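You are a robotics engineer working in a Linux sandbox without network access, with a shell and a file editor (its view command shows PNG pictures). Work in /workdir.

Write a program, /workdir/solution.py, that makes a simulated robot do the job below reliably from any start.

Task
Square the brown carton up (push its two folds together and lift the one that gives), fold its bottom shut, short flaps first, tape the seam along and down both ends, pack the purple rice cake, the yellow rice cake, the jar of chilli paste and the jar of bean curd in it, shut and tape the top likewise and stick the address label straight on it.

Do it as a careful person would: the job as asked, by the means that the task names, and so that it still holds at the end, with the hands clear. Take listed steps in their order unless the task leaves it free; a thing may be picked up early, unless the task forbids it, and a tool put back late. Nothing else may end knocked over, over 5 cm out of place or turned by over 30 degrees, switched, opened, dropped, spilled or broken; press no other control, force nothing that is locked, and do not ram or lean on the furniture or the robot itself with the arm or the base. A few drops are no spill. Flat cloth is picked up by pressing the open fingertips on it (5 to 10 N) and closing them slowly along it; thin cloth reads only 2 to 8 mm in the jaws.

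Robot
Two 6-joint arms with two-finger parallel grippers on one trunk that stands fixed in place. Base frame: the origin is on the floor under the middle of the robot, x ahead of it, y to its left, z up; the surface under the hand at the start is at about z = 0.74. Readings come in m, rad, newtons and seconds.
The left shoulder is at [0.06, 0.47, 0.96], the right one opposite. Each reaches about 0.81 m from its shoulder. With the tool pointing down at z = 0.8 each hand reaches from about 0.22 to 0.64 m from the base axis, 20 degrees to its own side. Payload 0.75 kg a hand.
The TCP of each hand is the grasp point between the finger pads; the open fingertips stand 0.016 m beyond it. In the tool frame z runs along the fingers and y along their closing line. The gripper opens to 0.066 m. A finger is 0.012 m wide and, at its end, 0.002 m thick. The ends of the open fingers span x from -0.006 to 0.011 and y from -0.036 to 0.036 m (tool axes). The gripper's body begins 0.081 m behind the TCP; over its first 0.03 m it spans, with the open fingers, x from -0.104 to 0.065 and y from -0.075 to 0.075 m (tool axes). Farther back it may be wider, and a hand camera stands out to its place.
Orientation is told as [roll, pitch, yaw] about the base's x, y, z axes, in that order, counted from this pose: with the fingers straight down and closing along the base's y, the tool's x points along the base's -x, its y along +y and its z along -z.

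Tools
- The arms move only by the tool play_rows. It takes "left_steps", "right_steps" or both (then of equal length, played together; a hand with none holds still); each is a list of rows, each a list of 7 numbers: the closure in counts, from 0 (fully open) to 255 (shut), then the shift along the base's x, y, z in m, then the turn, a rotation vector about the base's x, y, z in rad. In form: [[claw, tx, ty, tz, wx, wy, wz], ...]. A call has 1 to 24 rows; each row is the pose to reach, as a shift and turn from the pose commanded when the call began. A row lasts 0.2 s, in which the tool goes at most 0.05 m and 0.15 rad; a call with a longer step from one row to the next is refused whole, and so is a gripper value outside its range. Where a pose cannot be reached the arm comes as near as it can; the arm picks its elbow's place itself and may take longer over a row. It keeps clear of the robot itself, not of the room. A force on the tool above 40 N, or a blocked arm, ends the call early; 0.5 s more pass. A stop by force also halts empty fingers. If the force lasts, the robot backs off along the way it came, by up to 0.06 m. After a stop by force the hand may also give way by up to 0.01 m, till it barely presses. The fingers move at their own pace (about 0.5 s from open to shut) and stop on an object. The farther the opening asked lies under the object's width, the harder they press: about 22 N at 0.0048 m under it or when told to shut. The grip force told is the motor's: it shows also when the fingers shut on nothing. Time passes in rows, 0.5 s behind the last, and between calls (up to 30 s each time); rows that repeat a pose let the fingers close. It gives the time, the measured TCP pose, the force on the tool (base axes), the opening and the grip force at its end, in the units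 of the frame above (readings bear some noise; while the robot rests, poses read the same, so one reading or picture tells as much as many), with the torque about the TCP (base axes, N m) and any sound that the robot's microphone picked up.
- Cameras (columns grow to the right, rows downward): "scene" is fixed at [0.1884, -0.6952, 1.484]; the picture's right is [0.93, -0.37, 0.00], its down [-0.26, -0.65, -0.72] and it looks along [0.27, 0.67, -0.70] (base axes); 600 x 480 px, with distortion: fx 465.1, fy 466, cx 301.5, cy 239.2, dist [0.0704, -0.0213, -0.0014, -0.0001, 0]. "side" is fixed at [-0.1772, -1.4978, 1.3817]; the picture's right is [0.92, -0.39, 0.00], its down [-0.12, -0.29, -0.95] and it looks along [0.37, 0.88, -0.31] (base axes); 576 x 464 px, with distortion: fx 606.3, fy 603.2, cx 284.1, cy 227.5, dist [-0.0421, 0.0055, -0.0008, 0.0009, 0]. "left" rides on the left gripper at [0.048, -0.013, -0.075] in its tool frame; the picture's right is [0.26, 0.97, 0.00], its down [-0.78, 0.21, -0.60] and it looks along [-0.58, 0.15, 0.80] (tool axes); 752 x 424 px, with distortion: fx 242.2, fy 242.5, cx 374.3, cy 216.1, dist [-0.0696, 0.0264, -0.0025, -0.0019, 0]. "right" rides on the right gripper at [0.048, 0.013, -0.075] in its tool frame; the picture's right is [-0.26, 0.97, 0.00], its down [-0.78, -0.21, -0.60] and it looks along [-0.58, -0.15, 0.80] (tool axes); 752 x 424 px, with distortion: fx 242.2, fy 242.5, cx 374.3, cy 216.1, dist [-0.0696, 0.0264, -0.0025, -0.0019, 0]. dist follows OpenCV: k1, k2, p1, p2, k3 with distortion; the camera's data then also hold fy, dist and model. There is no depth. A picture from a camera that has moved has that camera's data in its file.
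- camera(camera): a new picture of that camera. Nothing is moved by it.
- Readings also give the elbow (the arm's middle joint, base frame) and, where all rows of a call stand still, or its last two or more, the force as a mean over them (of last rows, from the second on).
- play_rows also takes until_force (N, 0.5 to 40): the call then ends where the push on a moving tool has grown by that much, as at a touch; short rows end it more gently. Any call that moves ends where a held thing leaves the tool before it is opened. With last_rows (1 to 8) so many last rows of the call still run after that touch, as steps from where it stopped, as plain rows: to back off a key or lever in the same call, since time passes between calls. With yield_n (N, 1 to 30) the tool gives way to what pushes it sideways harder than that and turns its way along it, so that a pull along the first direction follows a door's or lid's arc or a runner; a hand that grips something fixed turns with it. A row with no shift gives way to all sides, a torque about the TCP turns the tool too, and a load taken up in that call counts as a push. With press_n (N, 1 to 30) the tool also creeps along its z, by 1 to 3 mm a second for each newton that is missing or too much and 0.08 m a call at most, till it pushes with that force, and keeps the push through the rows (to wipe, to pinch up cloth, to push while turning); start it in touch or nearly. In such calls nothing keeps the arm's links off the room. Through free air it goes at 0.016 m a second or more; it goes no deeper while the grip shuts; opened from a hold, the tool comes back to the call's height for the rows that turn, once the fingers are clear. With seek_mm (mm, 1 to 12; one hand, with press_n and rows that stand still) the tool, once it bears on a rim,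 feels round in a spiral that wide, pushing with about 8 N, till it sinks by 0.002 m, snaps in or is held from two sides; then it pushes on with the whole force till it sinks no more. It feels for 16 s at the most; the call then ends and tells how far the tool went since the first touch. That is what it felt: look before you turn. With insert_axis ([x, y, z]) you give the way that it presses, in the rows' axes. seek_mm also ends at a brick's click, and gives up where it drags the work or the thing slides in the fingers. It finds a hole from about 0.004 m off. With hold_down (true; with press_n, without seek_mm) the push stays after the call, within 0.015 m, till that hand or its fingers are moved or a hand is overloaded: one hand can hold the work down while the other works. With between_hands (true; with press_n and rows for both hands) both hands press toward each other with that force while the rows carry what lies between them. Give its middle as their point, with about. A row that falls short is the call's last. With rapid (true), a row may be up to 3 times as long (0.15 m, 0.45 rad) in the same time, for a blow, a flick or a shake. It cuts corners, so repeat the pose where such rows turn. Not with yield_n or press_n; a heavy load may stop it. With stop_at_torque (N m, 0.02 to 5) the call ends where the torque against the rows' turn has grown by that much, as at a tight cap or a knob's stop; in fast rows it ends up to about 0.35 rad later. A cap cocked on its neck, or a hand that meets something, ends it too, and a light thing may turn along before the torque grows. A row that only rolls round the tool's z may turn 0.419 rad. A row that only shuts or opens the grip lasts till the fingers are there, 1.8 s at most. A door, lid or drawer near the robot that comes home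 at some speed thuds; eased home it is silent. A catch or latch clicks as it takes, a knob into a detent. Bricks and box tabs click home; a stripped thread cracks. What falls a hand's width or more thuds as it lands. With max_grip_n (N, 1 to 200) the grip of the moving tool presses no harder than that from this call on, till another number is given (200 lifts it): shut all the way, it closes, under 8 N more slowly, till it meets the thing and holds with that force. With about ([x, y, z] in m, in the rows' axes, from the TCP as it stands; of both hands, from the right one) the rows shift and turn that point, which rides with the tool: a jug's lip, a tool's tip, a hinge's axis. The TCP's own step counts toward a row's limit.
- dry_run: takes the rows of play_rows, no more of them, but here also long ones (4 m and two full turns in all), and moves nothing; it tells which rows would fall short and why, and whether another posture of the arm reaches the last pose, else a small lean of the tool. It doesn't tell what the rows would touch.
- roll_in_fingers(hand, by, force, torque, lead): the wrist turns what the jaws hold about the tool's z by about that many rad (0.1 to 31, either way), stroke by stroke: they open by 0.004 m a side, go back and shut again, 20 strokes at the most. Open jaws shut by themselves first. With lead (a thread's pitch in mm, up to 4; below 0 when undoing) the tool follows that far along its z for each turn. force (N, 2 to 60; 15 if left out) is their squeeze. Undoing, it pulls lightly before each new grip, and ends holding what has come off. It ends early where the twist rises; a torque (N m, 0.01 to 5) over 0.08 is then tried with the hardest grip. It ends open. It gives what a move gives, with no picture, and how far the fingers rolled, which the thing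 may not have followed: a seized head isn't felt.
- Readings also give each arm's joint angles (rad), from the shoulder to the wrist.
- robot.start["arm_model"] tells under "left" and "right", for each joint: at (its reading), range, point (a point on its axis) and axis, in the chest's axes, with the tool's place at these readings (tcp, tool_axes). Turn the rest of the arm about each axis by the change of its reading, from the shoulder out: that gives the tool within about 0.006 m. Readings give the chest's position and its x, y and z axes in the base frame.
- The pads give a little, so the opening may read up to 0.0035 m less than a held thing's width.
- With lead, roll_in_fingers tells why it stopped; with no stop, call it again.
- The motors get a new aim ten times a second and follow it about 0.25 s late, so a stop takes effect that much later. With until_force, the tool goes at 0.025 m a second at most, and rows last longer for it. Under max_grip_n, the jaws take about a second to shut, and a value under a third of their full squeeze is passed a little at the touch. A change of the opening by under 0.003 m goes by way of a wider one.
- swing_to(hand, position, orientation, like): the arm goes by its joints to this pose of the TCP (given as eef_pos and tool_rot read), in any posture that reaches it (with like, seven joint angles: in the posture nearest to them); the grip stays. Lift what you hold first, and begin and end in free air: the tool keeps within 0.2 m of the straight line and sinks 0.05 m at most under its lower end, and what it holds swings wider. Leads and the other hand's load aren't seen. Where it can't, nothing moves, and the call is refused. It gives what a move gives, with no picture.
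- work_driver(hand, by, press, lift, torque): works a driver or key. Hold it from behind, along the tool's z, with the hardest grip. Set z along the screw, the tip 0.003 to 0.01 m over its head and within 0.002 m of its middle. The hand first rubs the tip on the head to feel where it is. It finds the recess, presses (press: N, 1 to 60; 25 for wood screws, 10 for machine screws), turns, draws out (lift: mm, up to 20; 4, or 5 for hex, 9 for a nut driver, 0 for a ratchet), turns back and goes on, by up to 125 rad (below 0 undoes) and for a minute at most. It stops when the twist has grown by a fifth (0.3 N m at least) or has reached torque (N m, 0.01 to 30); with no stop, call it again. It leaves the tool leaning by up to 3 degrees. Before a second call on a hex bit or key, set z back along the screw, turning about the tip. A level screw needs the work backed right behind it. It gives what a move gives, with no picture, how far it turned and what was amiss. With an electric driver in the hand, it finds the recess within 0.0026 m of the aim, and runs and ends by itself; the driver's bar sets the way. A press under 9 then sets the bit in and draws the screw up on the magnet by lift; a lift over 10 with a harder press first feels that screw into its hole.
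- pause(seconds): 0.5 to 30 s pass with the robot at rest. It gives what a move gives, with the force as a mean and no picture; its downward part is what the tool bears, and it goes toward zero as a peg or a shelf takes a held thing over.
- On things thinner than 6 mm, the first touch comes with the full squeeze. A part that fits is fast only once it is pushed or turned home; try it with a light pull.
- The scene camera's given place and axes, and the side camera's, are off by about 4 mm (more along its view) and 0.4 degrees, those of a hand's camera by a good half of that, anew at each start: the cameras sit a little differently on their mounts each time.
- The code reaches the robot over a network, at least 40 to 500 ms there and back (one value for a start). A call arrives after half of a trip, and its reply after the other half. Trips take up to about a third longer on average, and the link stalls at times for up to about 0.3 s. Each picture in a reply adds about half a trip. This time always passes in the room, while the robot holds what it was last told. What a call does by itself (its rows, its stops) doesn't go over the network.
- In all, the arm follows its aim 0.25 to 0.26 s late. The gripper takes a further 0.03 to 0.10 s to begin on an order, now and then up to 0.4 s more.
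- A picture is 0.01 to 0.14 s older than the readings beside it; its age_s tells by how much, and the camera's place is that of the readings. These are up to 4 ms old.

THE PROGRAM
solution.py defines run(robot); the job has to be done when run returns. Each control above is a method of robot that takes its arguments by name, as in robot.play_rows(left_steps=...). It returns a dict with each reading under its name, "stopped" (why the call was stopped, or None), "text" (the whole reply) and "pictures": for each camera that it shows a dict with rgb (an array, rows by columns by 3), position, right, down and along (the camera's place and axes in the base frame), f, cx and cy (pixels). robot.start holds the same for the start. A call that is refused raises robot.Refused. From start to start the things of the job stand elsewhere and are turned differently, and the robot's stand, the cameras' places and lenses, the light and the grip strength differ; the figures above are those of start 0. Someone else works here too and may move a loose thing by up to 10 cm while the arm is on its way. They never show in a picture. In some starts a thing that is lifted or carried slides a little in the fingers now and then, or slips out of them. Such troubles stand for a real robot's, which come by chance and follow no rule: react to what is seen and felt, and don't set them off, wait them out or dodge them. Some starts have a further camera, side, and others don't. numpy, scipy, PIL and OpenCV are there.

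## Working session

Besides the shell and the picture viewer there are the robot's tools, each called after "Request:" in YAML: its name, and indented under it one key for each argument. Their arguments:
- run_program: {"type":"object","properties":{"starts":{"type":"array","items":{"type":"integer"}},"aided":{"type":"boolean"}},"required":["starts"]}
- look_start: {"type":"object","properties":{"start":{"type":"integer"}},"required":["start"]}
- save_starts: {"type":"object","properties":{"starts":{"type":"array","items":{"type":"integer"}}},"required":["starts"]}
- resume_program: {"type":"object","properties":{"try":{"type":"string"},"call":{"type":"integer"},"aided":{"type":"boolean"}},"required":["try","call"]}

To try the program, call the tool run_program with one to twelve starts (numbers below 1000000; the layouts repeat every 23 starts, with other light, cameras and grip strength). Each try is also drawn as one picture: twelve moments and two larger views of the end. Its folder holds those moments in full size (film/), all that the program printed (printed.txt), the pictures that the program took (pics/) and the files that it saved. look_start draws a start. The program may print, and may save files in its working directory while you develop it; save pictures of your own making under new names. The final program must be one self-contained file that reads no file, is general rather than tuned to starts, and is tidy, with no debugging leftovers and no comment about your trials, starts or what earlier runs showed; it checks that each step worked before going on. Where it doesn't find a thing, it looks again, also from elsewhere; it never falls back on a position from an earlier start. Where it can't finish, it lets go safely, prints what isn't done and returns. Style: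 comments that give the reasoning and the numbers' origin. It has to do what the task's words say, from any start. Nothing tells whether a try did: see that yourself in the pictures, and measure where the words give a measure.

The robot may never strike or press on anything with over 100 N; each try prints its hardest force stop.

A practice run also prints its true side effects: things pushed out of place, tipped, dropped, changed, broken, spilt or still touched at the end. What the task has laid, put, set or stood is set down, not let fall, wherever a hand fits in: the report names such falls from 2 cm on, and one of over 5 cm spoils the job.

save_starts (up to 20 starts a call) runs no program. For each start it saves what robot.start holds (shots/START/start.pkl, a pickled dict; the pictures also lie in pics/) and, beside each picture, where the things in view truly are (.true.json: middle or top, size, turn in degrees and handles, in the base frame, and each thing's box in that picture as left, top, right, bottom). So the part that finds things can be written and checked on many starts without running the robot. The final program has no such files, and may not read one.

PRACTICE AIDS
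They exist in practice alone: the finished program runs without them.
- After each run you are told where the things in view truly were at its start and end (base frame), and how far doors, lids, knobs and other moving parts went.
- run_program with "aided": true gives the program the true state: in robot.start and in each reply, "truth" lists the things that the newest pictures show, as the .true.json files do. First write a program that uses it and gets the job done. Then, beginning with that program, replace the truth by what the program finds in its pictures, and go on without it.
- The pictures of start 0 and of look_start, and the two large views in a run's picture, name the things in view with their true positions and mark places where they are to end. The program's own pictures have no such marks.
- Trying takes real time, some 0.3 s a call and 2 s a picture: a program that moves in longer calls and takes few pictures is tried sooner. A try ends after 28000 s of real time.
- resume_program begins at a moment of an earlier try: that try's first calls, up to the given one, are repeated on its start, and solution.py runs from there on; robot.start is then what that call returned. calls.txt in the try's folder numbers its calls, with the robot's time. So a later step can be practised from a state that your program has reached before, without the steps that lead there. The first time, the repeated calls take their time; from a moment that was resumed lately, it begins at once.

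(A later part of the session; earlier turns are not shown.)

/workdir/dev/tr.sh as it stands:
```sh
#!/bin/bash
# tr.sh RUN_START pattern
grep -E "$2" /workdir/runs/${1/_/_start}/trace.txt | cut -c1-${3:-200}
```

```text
truly, at the end (base frame, m): brown carton middle [0.346, 0.194, 0.881], turned -103.0 degrees; purple rice cake middle [0.42, 0.44, 0.758], turned -128.0 degrees; brown carton inside top [0.431, 0.175, 0.931], turned -103.0 degrees; yellow rice cake middle [0.326, 0.344, 0.758], turned 178.0 degrees; jar of chilli paste middle [0.561, 0.418, 0.769], turned -110.0 degrees; jar of bean curd middle [0.302, 0.504, 0.769], turned -18.0 degrees; address label middle [0.515, 0.285, 0.815], turned -90.0 degrees; brown carton right bottom flap middle [0.386, 0.022, 0.976], turned to 1.2 degrees (shut 90.0, open 0.0); brown carton front bottom flap middle [0.321, 0.2, 0.972], turned to -36.7 degrees (shut 90.0, open 0.0); brown carton back bottom flap middle [0.489, 0.082, 0.979], turned to -12.1 degrees (shut 90.0, open 0.0); brown carton left bottom flap middle [0.442, 0.258, 0.976], turned to 0.1 degrees (shut 90.0, open 0.0); brown carton right wall middle [0.386, 0.021, 0.881], turned to 62.9 degrees (shut 90.0, open 0.0); brown carton back wall middle [0.48, 0.085, 0.881], turned to 117.1 degrees (shut 90.0, open 0.0); brown carton left wall middle [0.442, 0.258, 0.881], turned to 62.9 degrees (shut 90.0, open 0.0); brown carton right top flap middle [0.385, 0.021, 0.786], turned to -0.0 degrees (shut 90.0, open 0.0); brown carton front top flap middle [0.347, 0.194, 0.783], turned to 1.1 degrees (shut 90.0, open 0.0)
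truly, parts that move: brown carton back bottom flap turns from 90 (shut) to 0 (open) degrees: 0 at the start, -27.3 to 1.6 on the way, -12.1 at the end; brown carton right bottom flap turns from 90 (shut) to 0 (open) degrees: -0 at the start, -0 to 3.8 on the way, 1.2 at the end; brown carton front bottom flap turns from 90 (shut) to 0 (open) degrees: 0 at the start, -66.5 to 0.8 on the way, -36.7 at the end; brown carton back wall turns from 90 (shut) to 0 (open) degrees: 178 at the start, 45 to 178 on the way, 117.1 at the end; brown carton left bottom flap turns from 90 (shut) to 0 (open) degrees: 0 at the start, -0.9 to 15.2 on the way, 0.1 at the end; brown carton right wall turns from 90 (shut) to 0 (open) degrees: 2 at the start, 2 to 135 on the way, 62.9 at the end; brown carton left wall turns from 90 (shut) to 0 (open) degrees: 2 at the start, 2 to 135 on the way, 62.9 at the end; brown carton back top flap turns from 90 (shut) to 0 (open) degrees: 0 at the start, -2.2 to 16.7 on the way, 4.6 at the end
survey@7 clear@41  112 (part_the_layers:89) the carton's layers did not part
 143 (part_the_layers:89) the carton's layers did not part
square@164 stand@186  406 ! bend_short_flaps:144 stopped in row 4 (left hand): the held thing left the tool; the commanded pose is now the measured one
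 406 (bend_short_flaps:144) a hand met something on its way
 406 FAILED in bottom  fold:164 fold:144
 603 (fit_carton:318) the carton does not look as it should
 603 carton fit FAILED [  0.405  -0.016 -32.578  30.643  -0.419   4.844 -25.    -25.   ] {'name': 'brown carton', 'centre': [0.346, 0.194, 0.881], 'size': [0.24, 0.111, 0.004], 'yaw': -103.0, 'tilt': 90, 'foot_top_z': [0.826, 0.937]} bbf=-12 bw=117 fbf=-37 ftf=1 lbf=0 lw=63 rbf=1 rtf=-0 rw=63
 603 FAILED in bottom  fold:162 fold:118 eyes:365 eyes:318
 621 (fit_carton:318) the carton does not look as it should
 621 carton fit FAILED [  0.405  -0.016 -32.578  30.643  -0.419   4.844 -25.    -25.   ] {'name': 'brown carton', 'centre': [0.346, 0.194, 0.881], 'size': [0.24, 0.111, 0.004], 'yaw': -103.0, 'tilt': 90, 'foot_top_z': [0.826, 0.937]} bbf=-12 bw=117 fbf=-37 ftf=1 lbf=0 lw=63 rbf=1 rtf=-0 rw=63
 621 FAILED in bottom  fold:160 eyes:365 eyes:318

start 48: the program ran to its end; ended at 1260 s after 739 calls; force stops 0; side effects: none; picture: runs/089_start48/film.png
truly, at the start (base frame, m): brown carton middle [0.395, -0.072, 0.742], turned -88.0 degrees; purple rice cake middle [0.24, 0.118, 0.758], turned -81.0 degrees; brown carton inside top [0.346, -0.074, 0.828], turned -88.0 degrees; yellow rice cake middle [0.298, 0.314, 0.758], turned -73.0 degrees; jar of chilli paste middle [0.257, 0.216, 0.769], turned 61.0 degrees; jar of bean curd middle [0.562, 0.224, 0.769], turned -27.0 degrees; address label middle [0.411, 0.146, 0.815], turned -73.0 degrees; red tape gun middle [0.474, -0.486, 0.769], turned -4.0 degrees; label feeder middle [0.436, 0.154, 0.777], turned -73.0 degrees; brown carton right wall middle [0.401, -0.277, 0.745], turned to 2.0 degrees (shut 90.0, open 0.0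); brown carton right bottom flap middle [0.307, -0.28, 0.745], turned to -0.0 degrees (shut 90.0, open 0.0); brown carton back wall middle [0.4, -0.242, 0.752], turned to 178.0 degrees (shut 90.0, open 0.0); brown carton right top flap middle [0.496, -0.274, 0.745], turned to -0.0 degrees (shut 90.0, open 0.0); brown carton back bottom flap middle [0.302, -0.245, 0.752], turned to 0.0 degrees (shut 90.0, open 0.0); brown carton back top flap middle [0.499, -0.239, 0.752], turned to 0.0 degrees (shut 90.0, open 0.0); brown carton left wall middle [0.394, -0.037, 0.749], turned to 2.0 degrees (shut 90.0, open 0.0)
truly, at the end (base frame, m): brown carton middle [0.335, -0.121, 0.797], turned 141.0 degrees; purple rice cake middle [0.349, -0.063, 0.764], turned -119.0 degrees; brown carton inside top [0.389, -0.053, 0.748], turned 141.0 degrees; yellow rice cake middle [0.392, -0.007, 0.764], turned -123.0 degrees; jar of chilli paste middle [0.437, -0.141, 0.776], turned 150.0 degrees; jar of bean curd middle [0.467, -0.074, 0.776], turned -21.0 degrees; address label middle [0.423, -0.016, 0.855], turned -129.0 degrees; red tape gun middle [0.479, -0.485, 0.769], turned -1.0 degrees; brown carton front top flap middle [0.362, -0.087, 0.853], turned to 90.1 degrees (shut 90.0, open 0.0); label feeder middle [0.425, 0.162, 0.777], turned -80.0 degrees; brown carton left top flap middle [0.45, -0.102, 0.849], turned to 90.0 degrees (shut 90.0, open 0.0); brown carton left wall middle [0.484, -0.128, 0.797], turned to 89.4 degrees (shut 90.0, open 0.0)
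truly, parts that move: brown carton right wall turns from 90 (shut) to 0 (open) degrees: 2 at the start, 2 to 135 on the way, 89.4 at the end; brown carton right bottom flap turns from 90 (shut) to 0 (open) degrees: -0 at the start, -2.8 to 156.5 on the way, 89.7 at the end; brown carton back wall turns from 90 (shut) to 0 (open) degrees: 178 at the start, 45 to 178 on the way, 90.6 at the end; brown carton right top flap turns from 90 (shut) to 0 (open) degrees: -0 at the start, -0.9 to 139.3 on the way, 90 at the end; brown carton back bottom flap turns from 90 (shut) to 0 (open) degrees: 0 at the start, -40.1 to 90.4 on the way, 90 at the end; brown carton back top flap turns from 90 (shut) to 0 (open) degrees: 0 at the start, -47 to 90.3 on the way, 90.3 at the end; brown carton left wall turns from 90 (shut) to 0 (open) degrees: 2 at the start, 2 to 97.8 on the way, 89.4 at the end; brown carton front bottom flap turns from 90 (shut) to 0 (open) degrees: 0 at the start, -59.5 to 90.4 on the way, 90 at the end
survey@7   44 route of left short by 13 mm in ['move_aside', 'set_aside']
clear@33 square@102 stand@115  435 route of right short by 14 mm in ['fold_bottom', 'drag_by_flap']
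bottom@269 tape1@396 over@422  868 (put_in:22) the jar of bean curd does not go down into the carton
 868 FAILED in pack  pack:44 pack:22
pack@526 top@555 tape2@690 1217 label ('-4,4,15', array([  6.,   6., -11., -11.])) true ('19,67,65', -84, 36)
1220 label ('-5,0,15', array([  2.,   2.,  -8., -15.])) true ('22,53,66', 89, 36)
1222 label ('0,7,10', array([ -4.,  -3.,  -5., -11.])) true ('21,46,68', 86, 35)
1256 label ('3,14', array([1.])) true ('2,52,0', 90, 0)
label@739

start 49: the program ran to its end; ended at 1101 s after 632 calls; force stops 0; side effects: none; picture: runs/089_start49/film.png
truly, at the start (base frame, m): brown carton middle [0.46, -0.015, 0.742], turned -90.0 degrees; purple rice cake middle [0.385, 0.185, 0.758], turned -87.0 degrees; brown carton inside top [0.41, -0.015, 0.828], turned -90.0 degrees; yellow rice cake middle [0.373, 0.288, 0.758], turned 73.0 degrees; jar of chilli paste middle [0.515, 0.172, 0.769], turned -90.0 degrees; jar of bean curd middle [0.663, 0.153, 0.769], turned -59.0 degrees; address label middle [0.565, 0.285, 0.815], turned -90.0 degrees; label feeder middle [0.591, 0.285, 0.777], turned -90.0 degrees; brown carton left bottom flap middle [0.365, 0.02, 0.749], turned to 0.0 degrees (shut 90.0, open 0.0); brown carton front bottom flap middle [0.361, -0.015, 0.742], turned to 0.0 degrees (shut 90.0, open 0.0); brown carton back bottom flap middle [0.361, -0.185, 0.752], turned to 0.0 degrees (shut 90.0, open 0.0); brown carton left wall middle [0.46, 0.02, 0.749], turned to 2.0 degrees (shut 90.0, open 0.0); brown carton right bottom flap middle [0.365, -0.22, 0.745], turned to -0.0 degrees (shut 90.0, open 0.0); brown carton back wall middle [0.46, -0.185, 0.752], turned to 178.0 degrees (shut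 90.0, open 0.0); brown carton right wall middle [0.46, -0.22, 0.745], turned to 2.0 degrees (shut 90.0, open 0.0); brown carton left top flap middle [0.555, 0.02, 0.749], turned to 0.0 degrees (shut 90.0, open 0.0)
truly, at the end (base frame, m): brown carton middle [0.355, -0.094, 0.797], turned 150.0 degrees; purple rice cake middle [0.342, -0.036, 0.765], turned -126.0 degrees; brown carton inside top [0.398, -0.018, 0.748], turned 150.0 degrees; yellow rice cake middle [0.395, 0.03, 0.764], turned 60.0 degrees; jar of chilli paste middle [0.446, -0.101, 0.776], turned -171.0 degrees; jar of bean curd middle [0.484, -0.021, 0.776], turned -64.0 degrees; address label middle [0.433, 0.028, 0.855], turned -127.0 degrees; red tape gun middle [0.489, -0.428, 0.769], turned 11.0 degrees; brown carton front top flap middle [0.377, -0.056, 0.853], turned to 90.2 degrees (shut 90.0, open 0.0); label feeder middle [0.591, 0.285, 0.777], turned -90.0 degrees; brown carton left top flap middle [0.466, -0.057, 0.849], turned to 90.0 degrees (shut 90.0, open 0.0); brown carton right top flap middle [0.329, 0.022, 0.849], turned to 90.0 degrees (shut 90.0, open 0.0)
truly, parts that move: brown carton left bottom flap turns from 90 (shut) to 0 (open) degrees: 0 at the start, -4.1 to 157.3 on the way, 89.7 at the end; brown carton front bottom flap turns from 90 (shut) to 0 (open) degrees: 0 at the start, -63.8 to 90.4 on the way, 90 at the end; brown carton back bottom flap turns from 90 (shut) to 0 (open) degrees: 0 at the start, -29.5 to 90.4 on the way, 90 at the end; brown carton left wall turns from 90 (shut) to 0 (open) degrees: 2 at the start, 2 to 135 on the way, 89.3 at the end; brown carton right bottom flap turns from 90 (shut) to 0 (open) degrees: -0 at the start,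 -3.2 to 150 on the way, 89.7 at the end; brown carton back wall turns from 90 (shut) to 0 (open) degrees: 178 at the start, 45 to 178 on the way, 90.7 at the end; brown carton right wall turns from 90 (shut) to 0 (open) degrees: 2 at the start, 2 to 135 on the way, 89.3 at the end; brown carton left top flap turns from 90 (shut) to 0 (open) degrees: 0 at the start, -1.2 to 90 on the way, 90 at the end
survey@7   20 find purple rice cake [0.38 0.18 5.38] err -7,-10,2 146/0.98
clear@29 square@97 stand@112 bottom@207  384 find tape gun [ 0.47 -0.41 13.08] err -1,19,3 108/0.80
 387 find tape gun [ 0.48 -0.4  13.3 ] err 1,24,3 99/0.77
 391 find tape gun [ 0.48 -0.4  13.13] err 2,23,3 138/0.97
tape1@335 over@361 pack@428 top@458  842 find tape gun [ 0.49 -0.41 14.53] err 3,21,4 118/0.81
 844 find tape gun [ 0.49 -0.41 15.36] err 0,23,4 133/0.95
tape2@585 1056 label ('1,-29,25', array([  3.,   7., -12., -15.])) true ('25,40,65', 87, 35)
1060 label ('10,24,7', array([-6., -1., -5., -5.])) true ('26,62,65', 84, 35)
1063 label ('4,-20,21', array([  5.,   8., -11., -16.])) true ('26,49,66', 90, 35)
1097 label ('7,20', array([-7.])) true ('7,60,0', 83, 0)
label@632

start 51: the program ran to its end; ended at 1163 s after 647 calls; force stops 0; side effects: none; picture: runs/089_start51/film.png
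truly, at the start (base frame, m): brown carton middle [0.484, -0.044, 0.742], turned -91.0 degrees; purple rice cake middle [0.392, 0.159, 0.758], turned -83.0 degrees; brown carton inside top [0.434, -0.043, 0.828], turned -91.0 degrees; yellow rice cake middle [0.404, 0.274, 0.758], turned 85.0 degrees; jar of chilli paste middle [0.506, 0.132, 0.769], turned 2.0 degrees; jar of bean curd middle [0.672, 0.121, 0.769], turned 78.0 degrees; address label middle [0.621, 0.283, 0.815], turned -104.0 degrees; brown carton front bottom flap middle [0.385, -0.042, 0.742], turned to 0.0 degrees (shut 90.0, open 0.0); brown carton left bottom flap middle [0.389, -0.007, 0.749], turned to 0.0 degrees (shut 90.0, open 0.0); brown carton back bottom flap middle [0.381, -0.212, 0.752], turned to 0.0 degrees (shut 90.0, open 0.0); brown carton right bottom flap middle [0.384, -0.247, 0.745], turned to -0.0 degrees (shut 90.0, open 0.0); brown carton left wall middle [0.484, -0.009, 0.749], turned to 2.0 degrees (shut 90.0, open 0.0); brown carton back wall middle [0.48, -0.214, 0.752], turned to 178.0 degrees (shut 90.0, open 0.0); brown carton right wall middle [0.479, -0.249, 0.745], turned to 2.0 degrees (shut 90.0, open 0.0); brown carton left top flap middle [0.579, -0.011, 0.749], turned to 0.0 degrees (shut 90.0, open 0.0); brown carton front top flap middle [0.582, -0.046, 0.742], turned to 0.0 degrees (shut 90.0, open 0.0)
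truly, at the end (base frame, m): brown carton middle [0.349, -0.087, 0.797], turned 148.0 degrees; purple rice cake middle [0.335, -0.031, 0.765], turned -127.0 degrees; brown carton inside top [0.395, -0.014, 0.748], turned 148.0 degrees; yellow rice cake middle [0.385, 0.033, 0.765], turned 53.0 degrees; jar of chilli paste middle [0.436, -0.095, 0.776], turned 11.0 degrees; jar of bean curd middle [0.476, -0.022, 0.776], turned 60.0 degrees; address label middle [0.418, 0.013, 0.856], turned -121.0 degrees; brown carton front top flap middle [0.372, -0.051, 0.853], turned to 90.2 degrees (shut 90.0, open 0.0); brown carton right top flap middle [0.328, 0.029, 0.849], turned to 90.0 degrees (shut 90.0, open 0.0); brown carton left top flap middle [0.461, -0.056, 0.849], turned to 90.0 degrees (shut 90.0, open 0.0); red tape gun middle [0.588, -0.496, 0.769], turned 28.0 degrees; brown carton right wall middle [0.292, 0.052, 0.797], turned to 89.3 degrees (shut 90.0, open 0.0)
truly, parts that move: brown carton front bottom flap turns from 90 (shut) to 0 (open) degrees: 0 at the start, -56.1 to 90.3 on the way, 90 at the end; brown carton left bottom flap turns from 90 (shut) to 0 (open) degrees: 0 at the start, 0 to 147.3 on the way, 89.7 at the end; brown carton back bottom flap turns from 90 (shut) to 0 (open) degrees: 0 at the start, -27.8 to 90.3 on the way, 90 at the end; brown carton right bottom flap turns from 90 (shut) to 0 (open) degrees: -0 at the start, -0 to 152 on the way, 89.7 at the end; brown carton left wall turns from 90 (shut) to 0 (open) degrees: 2 at the start, 2 to 135 on the way, 89.3 at the end; brown carton back wall turns from 90 (shut) to 0 (open) degrees: 178 at the start, 45 to 178 on the way, 90.7 at the end; brown carton right wall turns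 from 90 (shut) to 0 (open) degrees: 2 at the start, 2 to 135 on the way, 89.3 at the end; brown carton left top flap turns from 90 (shut) to 0 (open) degrees: 0 at the start, 0 to 105.9 on the way, 90 at the end
survey@7   36 find jar of bean curd [0.68 0.14 3.18] err 10,19,0 65/1.00
clear@27 square@95 stand@111 bottom@223  437 find tape gun [ 0.59 -0.49 25.33] err 12,3,-2 101/0.80
tape1@355 over@371  804 find purple rice cake NOT FOUND [  0.339  -0.036 -37.   ]
pack@438 top@466  891 find tape gun [ 0.6  -0.49 25.76] err 13,4,-2 114/0.86
 893 find tape gun [ 0.6  -0.49 27.07] err 11,6,-1 90/0.75
tape2@604 1119 label ('1,2,-12', array([-7.,  4., -1., -7.])) true ('20,38,48', 85, 37)
1122 label ('6,-2,-10', array([-0., -0., -2., -5.])) true ('24,36,51', -89, 37)
1157 label ('8,-2', array([2.])) true ('6,36,1', -89, 0)
label@647

start 53: the program ran to its end; ended at 1516 s after 693 calls; force stops 0; side effects: none; picture: runs/089_start53/film.png
truly, at the start (base frame, m): brown carton middle [0.352, -0.092, 0.742], turned -92.0 degrees; purple rice cake middle [0.267, 0.124, 0.758], turned -99.0 degrees; brown carton inside top [0.303, -0.09, 0.828], turned -92.0 degrees; yellow rice cake middle [0.291, 0.342, 0.758], turned 54.0 degrees; jar of chilli paste middle [0.501, 0.131, 0.769], turned 159.0 degrees; jar of bean curd middle [0.57, 0.014, 0.769], turned -18.0 degrees; address label middle [0.454, 0.284, 0.815], turned -119.0 degrees; brown carton left bottom flap middle [0.258, -0.054, 0.749], turned to 0.0 degrees (shut 90.0, open 0.0); label feeder middle [0.476, 0.271, 0.777], turned -119.0 degrees; brown carton front bottom flap middle [0.253, -0.089, 0.742], turned to 0.0 degrees (shut 90.0, open 0.0); brown carton left wall middle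 [0.353, -0.057, 0.749], turned to 2.0 degrees (shut 90.0, open 0.0); brown carton back bottom flap middle [0.249, -0.259, 0.752], turned to 0.0 degrees (shut 90.0, open 0.0); brown carton left top flap middle [0.448, -0.059, 0.749], turned to 0.0 degrees (shut 90.0, open 0.0); brown carton back wall middle [0.348, -0.262, 0.752], turned to 178.0 degrees (shut 90.0, open 0.0); brown carton front top flap middle [0.451, -0.094, 0.742], turned to 0.0 degrees (shut 90.0, open 0.0); brown carton right bottom flap middle [0.252, -0.294, 0.745], turned to -0.0 degrees (shut 90.0, open 0.0)
truly, at the end (base frame, m): brown carton middle [0.364, -0.079, 0.797], turned 144.0 degrees; purple rice cake middle [0.362, -0.027, 0.765], turned -125.0 degrees; brown carton inside top [0.415, -0.009, 0.748], turned 144.0 degrees; yellow rice cake middle [0.407, 0.045, 0.765], turned -130.0 degrees; jar of chilli paste middle [0.45, -0.09, 0.776], turned 95.0 degrees; jar of bean curd middle [0.509, -0.023, 0.776], turned 10.0 degrees; address label middle [0.443, 0.023, 0.855], turned -125.0 degrees; red tape gun middle [0.467, -0.497, 0.769], turned 30.0 degrees; label feeder middle [0.476, 0.271, 0.777], turned -119.0 degrees; brown carton front top flap middle [0.39, -0.044, 0.853], turned to 90.2 degrees (shut 90.0, open 0.0); brown carton right top flap middle [0.351, 0.039, 0.849], turned to 90.0 degrees (shut 90.0, open 0.0); brown carton right wall middle [0.316, 0.064, 0.797], turned to 89.2 degrees (shut 90.0, open 0.0)
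truly, parts that move: brown carton left bottom flap turns from 90 (shut) to 0 (open) degrees: 0 at the start, 0 to 160.1 on the way, 89.7 at the end; brown carton front bottom flap turns from 90 (shut) to 0 (open) degrees: 0 at the start, -63.9 to 90.5 on the way, 90 at the end; brown carton left wall turns from 90 (shut) to 0 (open) degrees: 2 at the start, 2 to 96.2 on the way, 89.2 at the end; brown carton back bottom flap turns from 90 (shut) to 0 (open) degrees: 0 at the start, -26.1 to 90.4 on the way, 90 at the end; brown carton left top flap turns from 90 (shut) to 0 (open) degrees: 0 at the start, -0.9 to 108.4 on the way, 90 at the end; brown carton back wall turns from 90 (shut) to 0 (open) degrees: 178 at the start, 45 to 178 on the way, 90.8 at the end; brown carton front top flap turns from 90 (shut) to 0 (open) degrees: 0 at the start, -58.6 to 90.3 on the way, 90.2 at the end; brown carton right bottom flap turns from 90 (shut) to 0 (open) degrees: -0 at the start, -0.3 to 147.3 on the way, 89.7 at the end
survey@7   73 find yellow rice cake NOT FOUND [  0.258   0.274 138.   ]
clear@60 square@126 stand@141  294 route of right short by 13 mm in ['spread_long_flaps', 'drag_by_flap']
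bottom@258  588 find tape gun [ 0.48 -0.49 29.86] err 15,12,2 118/0.81
 591 find tape gun [ 0.47 -0.49 30.78] err 9,13,3 129/0.95
tape1@380 over@394  928 find yellow rice cake [ 0.32  0.5  62.18] err 26,41,5 62/0.76
 940 find yellow rice cake [   0.33    0.51 -104.31] err 32,51,19 55/0.62
 952 find yellow rice cake [  0.32   0.52 -87.14] err 26,66,44 42/0.53
 955 find yellow rice cake NOT FOUND [  0.297   0.455 229.   ]
 961 find yellow rice cake [ 0.29  0.44 50.68] err -10,-11,2 224/1.00
pack@482 top@513 1177 find tape gun [ 0.48 -0.48 31.77] err 11,14,2 114/0.80
1180 find tape gun [ 0.48 -0.48 31.95] err 11,14,2 103/0.77
1186 find tape gun [ 0.48 -0.48 32.05] err 9,13,2 131/0.94
tape2@642 1458 label ('6,4,7', array([ 4., -3., -7., -7.])) true ('26,46,68', -86, 35)
1464 label ('6,2,6', array([-1., -0., -7., -7.])) true ('26,41,67', -90, 34)
1507 label ('5,6', array([1.])) true ('4,44,0', -89, 0)
label@693

start 52: the program ran to its end; ended at 508 s after 267 calls; force stops 0; side effects: none; picture: runs/089_start52/film.png
truly, at the start (base frame, m): brown carton middle [0.483, -0.109, 0.742], turned -92.0 degrees; purple rice cake middle [0.363, 0.109, 0.758], turned -75.0 degrees; brown carton inside top [0.433, -0.107, 0.828], turned -92.0 degrees; yellow rice cake middle [0.479, 0.168, 0.758], turned 5.0 degrees; jar of chilli paste middle [0.44, 0.31, 0.769], turned -55.0 degrees; jar of bean curd middle [0.641, 0.131, 0.769], turned 177.0 degrees; address label middle [0.574, 0.273, 0.815], turned -105.0 degrees; label feeder middle [0.599, 0.267, 0.777], turned -105.0 degrees; brown carton left bottom flap middle [0.389, -0.07, 0.749], turned to 0.0 degrees (shut 90.0, open 0.0); brown carton front bottom flap middle [0.384, -0.105,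 0.742], turned to 0.0 degrees (shut 90.0, open 0.0); brown carton left wall middle [0.484, -0.074, 0.749], turned to 2.0 degrees (shut 90.0, open 0.0); brown carton back bottom flap middle [0.378, -0.275, 0.752], turned to 0.0 degrees (shut 90.0, open 0.0); brown carton left top flap middle [0.579, -0.077, 0.749], turned to 0.0 degrees (shut 90.0, open 0.0); brown carton right bottom flap middle [0.381, -0.31, 0.745], turned to -0.0 degrees (shut 90.0, open 0.0); brown carton back wall middle [0.477, -0.278, 0.752], turned to 178.0 degrees (shut 90.0, open 0.0); brown carton front top flap middle [0.582, -0.112, 0.742], turned to 0.0 degrees (shut 90.0, open 0.0)
truly, at the end (base frame, m): brown carton middle [0.323, -0.046, 0.881], turned -31.0 degrees; purple rice cake middle [0.36, 0.263, 0.758], turned -151.0 degrees; brown carton inside top [0.368, 0.029, 0.931], turned -31.0 degrees; yellow rice cake middle [0.379, 0.423, 0.758], turned 120.0 degrees; jar of chilli paste middle [0.44, 0.31, 0.769], turned -55.0 degrees; jar of bean curd middle [0.641, 0.131, 0.769], turned 177.0 degrees; address label middle [0.574, 0.273, 0.815], turned -105.0 degrees; brown carton left bottom flap middle [0.298, 0.054, 0.976], turned to 0.9 degrees (shut 90.0, open 0.0); brown carton front bottom flap middle [0.31, -0.067, 0.973], turned to -34.4 degrees (shut 90.0, open 0.0); brown carton back bottom flap middle [0.484, 0.035, 0.979], turned to -11.6 degrees (shut 90.0, open 0.0); brown carton left wall middle [0.298, 0.054, 0.881], turned to 55.2 degrees (shut 90.0, open 0.0); brown carton right bottom flap middle [0.505, -0.072, 0.976], turned to 1.3 degrees (shut 90.0, open 0.0); brown carton back wall middle [0.48, 0.028, 0.881], turned to 124.8 degrees (shut 90.0,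 open 0.0); brown carton right wall middle [0.505, -0.072, 0.881], turned to 55.2 degrees (shut 90.0, open 0.0); brown carton left top flap middle [0.298, 0.055, 0.787], turned to -0.1 degrees (shut 90.0, open 0.0); brown carton front top flap middle [0.323, -0.046, 0.783], turned to 0.2 degrees (shut 90.0, open 0.0)
truly, parts that move: brown carton left bottom flap turns from 90 (shut) to 0 (open) degrees: 0 at the start, -3.1 to 11.4 on the way, 0.9 at the end; brown carton front bottom flap turns from 90 (shut) to 0 (open) degrees: 0 at the start, -65.4 to 1.6 on the way, -34.4 at the end; brown carton left wall turns from 90 (shut) to 0 (open) degrees: 2 at the start, 2 to 135 on the way, 55.2 at the end; brown carton back bottom flap turns from 90 (shut) to 0 (open) degrees: 0 at the start, -32.4 to 0 on the way, -11.6 at the end; brown carton left top flap turns from 90 (shut) to 0 (open) degrees: 0 at the start, -0.1 to 0 on the way, -0.1 at the end; brown carton right bottom flap turns from 90 (shut) to 0 (open) degrees: -0 at the start, -4 to 5.8 on the way, 1.3 at the end; brown carton back wall turns from 90 (shut) to 0 (open) degrees: 178 at the start, 45 to 178 on the way, 124.8 at the end; brown carton front top flap turns from 90 (shut) to 0 (open) degrees: 0 at the start, -2 to 1.6 on the way, 0.2 at the end
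survey@7 clear@29 square@96 stand@110  454 (fit_carton:318) the carton does not look as it should
 454 carton fit FAILED [  0.405  -0.087 -95.19   14.152  -1.471   0.765 -29.298 -14.647] {'name': 'brown carton', 'centre': [0.323, -0.046, 0.881], 'size': [0.24, 0.111, 0.004], 'yaw': -31.0, 'tilt': 90, 'foot_top_z': [0.826, 0.937]} bbf=-12 bw=125 fbf=-34 ftf=0 lbf=1 ltf=-0 lw=55 rbf=1 rw=55
 454 FAILED in bottom  fold:160 eyes:365 eyes:318
 476 (fit_carton:318) the carton does not look as it should
 476 carton fit FAILED [  0.405  -0.087 -95.19   14.152  -1.471   0.765 -29.298 -14.647] {'name': 'brown carton', 'centre': [0.323, -0.046, 0.881], 'size': [0.24, 0.111, 0.004], 'yaw': -31.0, 'tilt': 90, 'foot_top_z': [0.826, 0.937]} bbf=-12 bw=125 fbf=-34 ftf=0 lbf=1 ltf=-0 lw=55 rbf=1 rw=55
 476 FAILED in bottom  fold:160 eyes:365 eyes:318
 498 (fit_carton:318) the carton does not look as it should
 498 carton fit FAILED [  0.405  -0.087 -95.19   14.152  -1.471   0.765 -29.298 -14.647] {'name': 'brown carton', 'centre': [0.323, -0.046, 0.881], 'size': [0.24, 0.111, 0.004], 'yaw': -31.0, 'tilt': 90, 'foot_top_z': [0.826, 0.937]} bbf=-12 bw=125 fbf=-34 ftf=0 lbf=1 ltf=-0 lw=55 rbf=1 rw=55
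 498 FAILED in bottom  fold:160 eyes:365 eyes:318

start 54: the program ran to its end; ended at 1210 s after 679 calls; force stops 0; side effects: none; picture: runs/089_start54/film.png
truly, at the start (base frame, m): brown carton middle [0.486, -0.086, 0.742], turned -77.0 degrees; purple rice cake middle [0.391, 0.144, 0.758], turned -69.0 degrees; brown carton inside top [0.438, -0.096, 0.828], turned -77.0 degrees; yellow rice cake middle [0.368, 0.337, 0.758], turned 72.0 degrees; jar of chilli paste middle [0.59, 0.142, 0.769], turned -113.0 degrees; jar of bean curd middle [0.683, 0.15, 0.769], turned -138.0 degrees; address label middle [0.53, 0.271, 0.815], turned -85.0 degrees; brown carton left bottom flap middle [0.386, -0.072, 0.749], turned to 0.0 degrees (shut 90.0, open 0.0); brown carton front bottom flap middle [0.39, -0.107, 0.742], turned to 0.0 degrees (shut 90.0, open 0.0); brown carton left wall middle [0.479, -0.051, 0.749], turned to 2.0 degrees (shut 90.0, open 0.0); brown carton left top flap middle [0.571, -0.031, 0.749], turned to 0.0 degrees (shut 90.0, open 0.0); brown carton back bottom flap middle [0.427, -0.273, 0.752], turned to 0.0 degrees (shut 90.0, open 0.0); brown carton front top flap middle [0.583, -0.064, 0.742], turned to 0.0 degrees (shut 90.0, open 0.0); brown carton back wall middle [0.523, -0.252, 0.752], turned to 178.0 degrees (shut 90.0, open 0.0); brown carton right bottom flap middle [0.438, -0.306, 0.745], turned to -0.0 degrees (shut 90.0, open 0.0); label feeder middle [0.556, 0.274, 0.777], turned -85.0 degrees
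truly, at the end (base frame, m): brown carton middle [0.361, -0.074, 0.797], turned 149.0 degrees; purple rice cake middle [0.356, -0.021, 0.765], turned -123.0 degrees; brown carton inside top [0.407, 0.0, 0.748], turned 149.0 degrees; yellow rice cake middle [0.403, 0.042, 0.764], turned 66.0 degrees; jar of chilli paste middle [0.453, -0.079, 0.776], turned -147.0 degrees; jar of bean curd middle [0.498, -0.003, 0.776], turned -108.0 degrees; address label middle [0.433, 0.028, 0.855], turned -120.0 degrees; red tape gun middle [0.488, -0.512, 0.769], turned 25.0 degrees; label feeder middle [0.557, 0.274, 0.777], turned -84.0 degrees; brown carton right top flap middle [0.339, 0.042, 0.849], turned to 90.0 degrees (shut 90.0, open 0.0); brown carton front top flap middle [0.384, -0.037, 0.853], turned to 90.2 degrees (shut 90.0, open 0.0); brown carton right wall middle [0.302, 0.064, 0.797], turned to 89.4 degrees (shut 90.0, open 0.0); brown carton back top flap middle [0.428, 0.038, 0.853], turned to 90.3 degrees (shut 90.0, open 0.0)
truly, parts that move: brown carton left bottom flap turns from 90 (shut) to 0 (open) degrees: 0 at the start, -0.9 to 151.2 on the way, 89.7 at the end; brown carton front bottom flap turns from 90 (shut) to 0 (open) degrees: 0 at the start, -60.6 to 90.3 on the way, 90 at the end; brown carton left wall turns from 90 (shut) to 0 (open) degrees: 2 at the start, 2 to 135 on the way, 89.4 at the end; brown carton left top flap turns from 90 (shut) to 0 (open) degrees: 0 at the start, -2.4 to 101.1 on the way, 90 at the end; brown carton back bottom flap turns from 90 (shut) to 0 (open) degrees: 0 at the start, -29.9 to 90.3 on the way, 90 at the end; brown carton front top flap turns from 90 (shut) to 0 (open) degrees: 0 at the start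, -48.1 to 90.3 on the way, 90.2 at the end; brown carton back wall turns from 90 (shut) to 0 (open) degrees: 178 at the start, 45 to 178 on the way, 90.6 at the end; brown carton right bottom flap turns from 90 (shut) to 0 (open) degrees: -0 at the start, -3.1 to 147.4 on the way, 89.7 at the end
survey@7 clear@33 square@102 stand@122 bottom@231  443 find tape gun [ 0.49 -0.49 28.01] err 20,25,4 116/0.78
 446 find tape gun [ 0.48 -0.49 28.2 ] err 11,22,4 97/0.80
 450 find tape gun [ 0.48 -0.49 28.15] err 9,22,4 132/0.95
tape1@360 over@389 pack@459 top@490  926 find tape gun [ 0.5  -0.49 28.89] err 13,22,4 117/0.84
 930 find tape gun [ 0.49 -0.49 29.24] err 8,22,4 133/0.96
tape2@635 1170 label ('9,3,0', array([-2.,  1., -4., -6.])) true ('29,40,61', 89, 36)
1205 label ('9,1', array([2.])) true ('9,40,0', -89, 0)
label@679

start 55: the program ran to its end; ended at 1246 s after 676 calls; force stops 0; side effects: none; picture: runs/089_start55/film.png
truly, at the start (base frame, m): brown carton middle [0.354, -0.082, 0.742], turned -75.0 degrees; purple rice cake middle [0.302, 0.14, 0.758], turned -17.0 degrees; brown carton inside top [0.306, -0.095, 0.828], turned -75.0 degrees; yellow rice cake middle [0.348, 0.354, 0.758], turned 13.0 degrees; jar of chilli paste middle [0.438, 0.12, 0.769], turned -119.0 degrees; jar of bean curd middle [0.63, 0.11, 0.769], turned -45.0 degrees; address label middle [0.471, 0.295, 0.815], turned -85.0 degrees; brown carton left wall middle [0.344, -0.048, 0.749], turned to 2.0 degrees (shut 90.0, open 0.0); brown carton left bottom flap middle [0.253, -0.073, 0.749], turned to 0.0 degrees (shut 90.0, open 0.0); brown carton left top flap middle [0.436, -0.023, 0.749], turned to 0.0 degrees (shut 90.0, open 0.0); brown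 carton front bottom flap middle [0.258, -0.108, 0.742], turned to 0.0 degrees (shut 90.0, open 0.0); brown carton front top flap middle [0.449, -0.056, 0.742], turned to 0.0 degrees (shut 90.0, open 0.0); brown carton back wall middle [0.398, -0.246, 0.752], turned to 178.0 degrees (shut 90.0, open 0.0); label feeder middle [0.497, 0.298, 0.777], turned -85.0 degrees; brown carton back bottom flap middle [0.303, -0.272, 0.752], turned to 0.0 degrees (shut 90.0, open 0.0); brown carton back top flap middle [0.494, -0.22, 0.752], turned to 0.0 degrees (shut 90.0, open 0.0)
truly, at the end (base frame, m): brown carton middle [0.344, -0.091, 0.797], turned 150.0 degrees; purple rice cake middle [0.342, -0.044, 0.764], turned 71.0 degrees; brown carton inside top [0.388, -0.016, 0.748], turned 150.0 degrees; yellow rice cake middle [0.378, 0.024, 0.764], turned 60.0 degrees; jar of chilli paste middle [0.437, -0.098, 0.776], turned -135.0 degrees; jar of bean curd middle [0.472, -0.021, 0.776], turned -25.0 degrees; address label middle [0.413, 0.013, 0.855], turned -119.0 degrees; red tape gun middle [0.445, -0.468, 0.769], turned 5.0 degrees; label feeder middle [0.497, 0.297, 0.777], turned -85.0 degrees; brown carton front top flap middle [0.366, -0.054, 0.853], turned to 90.2 degrees (shut 90.0, open 0.0); brown carton right top flap middle [0.319, 0.024, 0.849], turned to 90.0 degrees (shut 90.0, open 0.0); brown carton left top flap middle [0.455, -0.055, 0.849], turned to 90.0 degrees (shut 90.0, open 0.0)
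truly, parts that move: brown carton left wall turns from 90 (shut) to 0 (open) degrees: 2 at the start, 2 to 135 on the way, 89.5 at the end; brown carton left bottom flap turns from 90 (shut) to 0 (open) degrees: 0 at the start, 0 to 153.2 on the way, 89.7 at the end; brown carton left top flap turns from 90 (shut) to 0 (open) degrees: 0 at the start, -0.7 to 114.3 on the way, 90 at the end; brown carton front bottom flap turns from 90 (shut) to 0 (open) degrees: 0 at the start, -55.7 to 90.3 on the way, 90 at the end; brown carton front top flap turns from 90 (shut) to 0 (open) degrees: 0 at the start, -49.7 to 90.3 on the way, 90.2 at the end; brown carton back wall turns from 90 (shut) to 0 (open) degrees: 178 at the start, 45 to 178 on the way, 90.5 at the end; brown carton back bottom flap turns from 90 (shut) to 0 (open) degrees: 0 at the start, -39 to 90.3 on the way, 90 at the end; brown carton back top flap turns from 90 (shut) to 0 (open) degrees: 0 at the start, -52 to 90.3 on the way, 90.3 at the end
survey@7 clear@27 square@93 stand@113  359 route of right short by 20 mm in ['fold_bottom', 'bend_short_flaps']
bottom@260  507 find tape gun [ 0.45 -0.47  3.3 ] err 14,-3,-2 135/0.88
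tape1@385 over@399 pack@472 top@500  971 find tape gun [ 0.46 -0.47  5.37] err 15,-3,-1 125/0.83
tape2@630 1204 label ('2,-10,-1', array([-0.,  1., -1., -6.])) true ('21,30,56', -89, 37)
1208 label ('3,3,-2', array([-0.,  1., -2., -7.])) true ('23,44,59', -89, 37)
1240 label ('8,2', array([2.])) true ('8,40,0', -89, 0)
label@676
```

```bash
cd /workdir; dev/tr.sh 089_52 'bend_short|carton fit|carton ' 215 | head -48
```

```text
   5 find flat carton [  0.49  -0.18 -92.41] err 5,13,-0 686/0.94
  71 find flat carton [  0.45  -0.13 -89.24] err 1,10,-0 519/0.99
  74 find flat carton [  0.44  -0.14 -89.19] err -3,3,-0 446/0.84
 112 carton [ 0.441 -0.127] [-90.  26.] 345/0.82 true u1 v1 yaw0 tilt0 bbf=0 btf=-1 bw=153 fbf=0 lbf=0 ltf=0 lw=27 rbf=0 rw=27
 158 carton [ 0.439 -0.146] [-93.  93.] 309/0.81 true u0 v0 yaw1 tilt0 bbf=0 btf=-1 bw=87 lbf=0 ltf=0 lw=93 rbf=0 rtf=-0 rw=93
 186 carton [ 0.41  -0.081] [-98.  -3.  -2.   0.   1.  -2.] 501/0.83 true u6 v-5 yaw0 tilt90 bbf=0 bw=87 fbf=0 lbf=-1 ltf=0 lw=93 rbf=1 rtf=-0 rw=93
 190 carton [ 0.41  -0.076] [-98.  -2.  -1.  -1.   0.  -2.] 484/0.89 true u11 v-4 yaw-0 tilt90 bbf=0 bw=87 fbf=0 lbf=-1 ltf=0 lw=93 rbf=1 rtf=-0 rw=93
 207 carton [ 0.431 -0.036] [-36.  10.  -3.  -2.  -1.  -0.] 464/0.87 true u-15 v-9 yaw0 tilt90 bbf=0 bw=100 fbf=-1 ftf=1 lbf=-1 ltf=0 lw=80 rbf=1 rw=80
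 227 carton [ 0.409 -0.018] [-31.   9.  -3.  -0.  -2.   1.] 395/0.88 true u-13 v-9 yaw-1 tilt90 bbf=0 bw=98 fbf=-2 ftf=1 lbf=-1 ltf=0 lw=82 rbf=1 rw=82
 251 carton [ 0.425 -0.004] [-35.   3.  -2.   1. -32. -16.] 467/0.92 true u-7 v-7 yaw0 tilt90 bbf=-15 bw=93 fbf=-31 ftf=-1 lbf=-1 ltf=0 lw=87 rbf=1 rw=87
 271 carton [ 0.409 -0.082] [-91.   5.  -1.  -1. -26. -18.] 542/0.82 true u0 v-6 yaw0 tilt90 bbf=-15 bw=94 fbf=-26 lbf=-1 ltf=0 lw=86 rbf=1 rtf=-0 rw=86
 283 #162 bend_short_flaps:140 l p412.7,86.8,1044.1 e-1,-1,-3 F4,-3,1 w10 | r p404.6,-238.6,911.8 e-1,0,-3 F-1,0,2 w60
 284 #163 bend_short_flaps:141 l p412.9,63.4,986.4 e0,1,0 F0,0,1 w10 | r p407.2,-222.1,913.2 e1,0,-2 F-2,-1,0 w60
 285 #164 bend_short_flaps:142 r p407.5,-202.8,914.0 e1,1,-1 F-3,-1,0 w60
 289 #165 bend_short_flaps:143 l p426.0,-11.9,959.4 e15,9,19 F-4,10,14 w8 | r p412.1,-205.9,913.4 e6,-2,-2 F-1,-4,0 w60
 291 #166 bend_short_flaps:144 l p412.8,62.5,983.9 e0,0,-3 F4,-2,0 w10 | r p404.1,-238.2,912.4 e-1,1,-3 F3,1,-1 w60
 294 #167 bend_short_flaps:140 r p405.5,-251.6,1047.5 e0,0,1 F0,0,-1 w10 | l p412.2,75.5,913.6 e-1,0,-1 F0,0,2 w60
 295 #168 bend_short_flaps:141 r p405.3,-226.9,984.7 e0,0,-2 F0,0,1 w10 | l p413.2,58.7,913.9 e1,1,-1 F-3,2,0 w60
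 296 #169 bend_short_flaps:142 l p411.0,38.7,914.8 e-1,-1,0 F-3,2,1 w60
 300 #170 bend_short_flaps:143 r p409.1,-145.3,934.1 e1,-3,-6 F-3,-3,0 w10 | l p410.5,37.0,914.5 e-2,-3,0 F-2,2,0 w60
 302 #171 bend_short_flaps:144 r p404.2,-225.9,984.3 e-2,1,-2 F4,1,0 w10 | l p411.6,74.9,911.8 e-1,0,-3 F3,-1,-2 w60
 304 #172 bend_short_flaps:145 l p412.3,63.3,985.7 e0,1,-1 F0,-1,-2 w10 | r p403.7,-226.1,984.1 e-2,0,-3 F3,2,0 w10
 305 #173 bend_short_flaps:146 l p412.5,63.1,986.2 e0,0,-1 F0,1,-1 w10 | r p403.7,-226.1,984.2 e-2,0,-3 F2,1,-1 w10
 306 #174 bend_short_flaps:146 r p405.2,-226.0,987.1 e-1,1,0 F0,0,-1 w10
 308 #175 bend_short_flaps:148 l p408.1,8.1,983.2 e-3,-3,-2 F-2,4,-1 w10 | r p407.5,-172.3,984.6 e0,2,-1 F-2,-3,0 w10
 309 #176 bend_short_flaps:148 l p411.6,-14.3,949.9 e1,3,-5 F-3,5,-1 w10 | r p411.8,-148.4,959.6 e4,-2,4 F-1,-4,6 w9
 311 #177 bend_short_flaps:148 l p412.5,-20.1,934.5 e2,-5,30 F-6,7,17 w11 | r p426.7,-161.1,913.0 e19,-13,8 F2,-4,7 w9
 314 #179 bend_short_flaps:153 l p411.3,-11.4,958.7 e0,1,-6 F4,-3,-1 w10 | r p409.6,-152.5,962.8 e2,-1,-2 F3,1,-1 w10
 316 #180 bend_short_flaps:154 l p411.1,-11.6,1041.7 e0,1,-3 F-3,4,-2 w11 | r p408.9,-152.0,1043.4 e1,-1,-1 F0,0,-1 w10
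 322 carton [ 0.399 -0.067] [-25.  37.  -3.   6. -30.   7.] 385/0.82 true u-69 v-10 yaw-1 tilt90 bbf=-11 bw=125 fbf=-31 ftf=1 lbf=1 ltf=-0 lw=55 rbf=1 rw=55
 352 carton [ 0.393 -0.013] [-28.  33.  -0.  -0. -31.   8.] 330/0.69 true u-53 v-5 yaw-3 tilt90 bbf=-11 bw=120 fbf=-31 ftf=1 lbf=1 ltf=-0 lw=60 rbf=1 rw=60
 384 carton [0.434 0.001] [-30.   9.  -2.   0. -36. -14.] 490/0.90 true u-17 v-11 yaw0 tilt90 bbf=-15 bw=99 fbf=-35 ftf=0 lbf=0 ltf=-0 lw=81 rbf=1 rw=81
 402 carton [ 0.405 -0.087] [-95.  14.  -1.   1. -29. -15.] 517/0.80 true u-16 v-5 yaw0 tilt90 bbf=-15 bw=106 fbf=-30 lbf=0 ltf=-0 lw=74 rbf=1 rtf=-0 rw=74
 413 #219 bend_short_flaps:140 l p419.1,82.2,1042.1 e-1,0,-5 F-3,0,-1 w9 | r p389.3,-243.1,912.8 e-2,0,-2 F1,0,1 w60
 415 #220 bend_short_flaps:141 l p418.4,58.4,986.3 e0,1,0 F0,0,2 w9 | r p393.9,-226.0,913.6 e1,0,-1 F-2,-1,0 w60
 416 #221 bend_short_flaps:142 r p395.9,-208.1,913.5 e2,0,-2 F-3,-1,1 w60
 420 #222 bend_short_flaps:143 l p424.4,-18.3,957.9 e14,8,18 F-4,10,14 w7 | r p398.6,-208.9,913.5 e4,-1,-2 F-2,-3,1 w60
 422 #223 bend_short_flaps:144 l p417.8,57.2,983.5 e0,0,-3 F4,-3,0 w9 | r p390.0,-241.6,913.0 e-1,1,-2 F2,0,-1 w60
 425 #224 bend_short_flaps:140 r p389.9,-255.8,1046.5 e0,0,0 F1,-1,-1 w10 | l p418.9,70.1,914.6 e-1,0,0 F0,-1,1 w60
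 426 #225 bend_short_flaps:141 r p391.2,-231.0,983.3 e-1,0,-3 F2,0,1 w10 | l p419.1,54.0,915.0 e1,1,0 F-3,2,1 w60
 427 #226 bend_short_flaps:141 r p392.3,-229.6,986.6 e0,1,0 F-2,-1,-1 w10
 428 #227 bend_short_flaps:142 l p416.9,34.6,915.1 e1,0,0 F-3,2,0 w60
 432 #228 bend_short_flaps:143 r p400.8,-149.0,936.2 e1,-2,-4 F-2,-3,0 w10 | l p415.3,31.5,915.7 e-1,-3,1 F-2,2,2 w60
 434 #229 bend_short_flaps:144 r p392.4,-230.3,986.6 e0,0,0 F2,1,0 w10 | l p418.2,69.6,911.0 e-1,0,-4 F3,-2,0 w60
 436 #230 bend_short_flaps:145 l p418.3,57.1,984.6 e0,0,-2 F0,-1,-2 w10 | r p390.2,-230.7,984.8 e-2,0,-2 F2,1,0 w10
 436 #231 bend_short_flaps:146 l p418.4,57.1,984.9 e0,0,-2 F-1,-1,-2 w10 | r p390.1,-230.7,984.8 e-2,0,-2 F2,1,1 w10
 438 #232 bend_short_flaps:148 l p410.4,1.9,983.5 e-3,-4,-2 F-3,5,0 w9 | r p395.9,-175.8,982.3 e-1,3,-3 F-3,-2,0 w10
 440 #233 bend_short_flaps:148 l p411.4,-20.2,950.7 e0,2,-5 F-3,5,0 w10 | r p399.9,-152.3,951.3 e1,-1,-4 F-2,-3,0 w10
```

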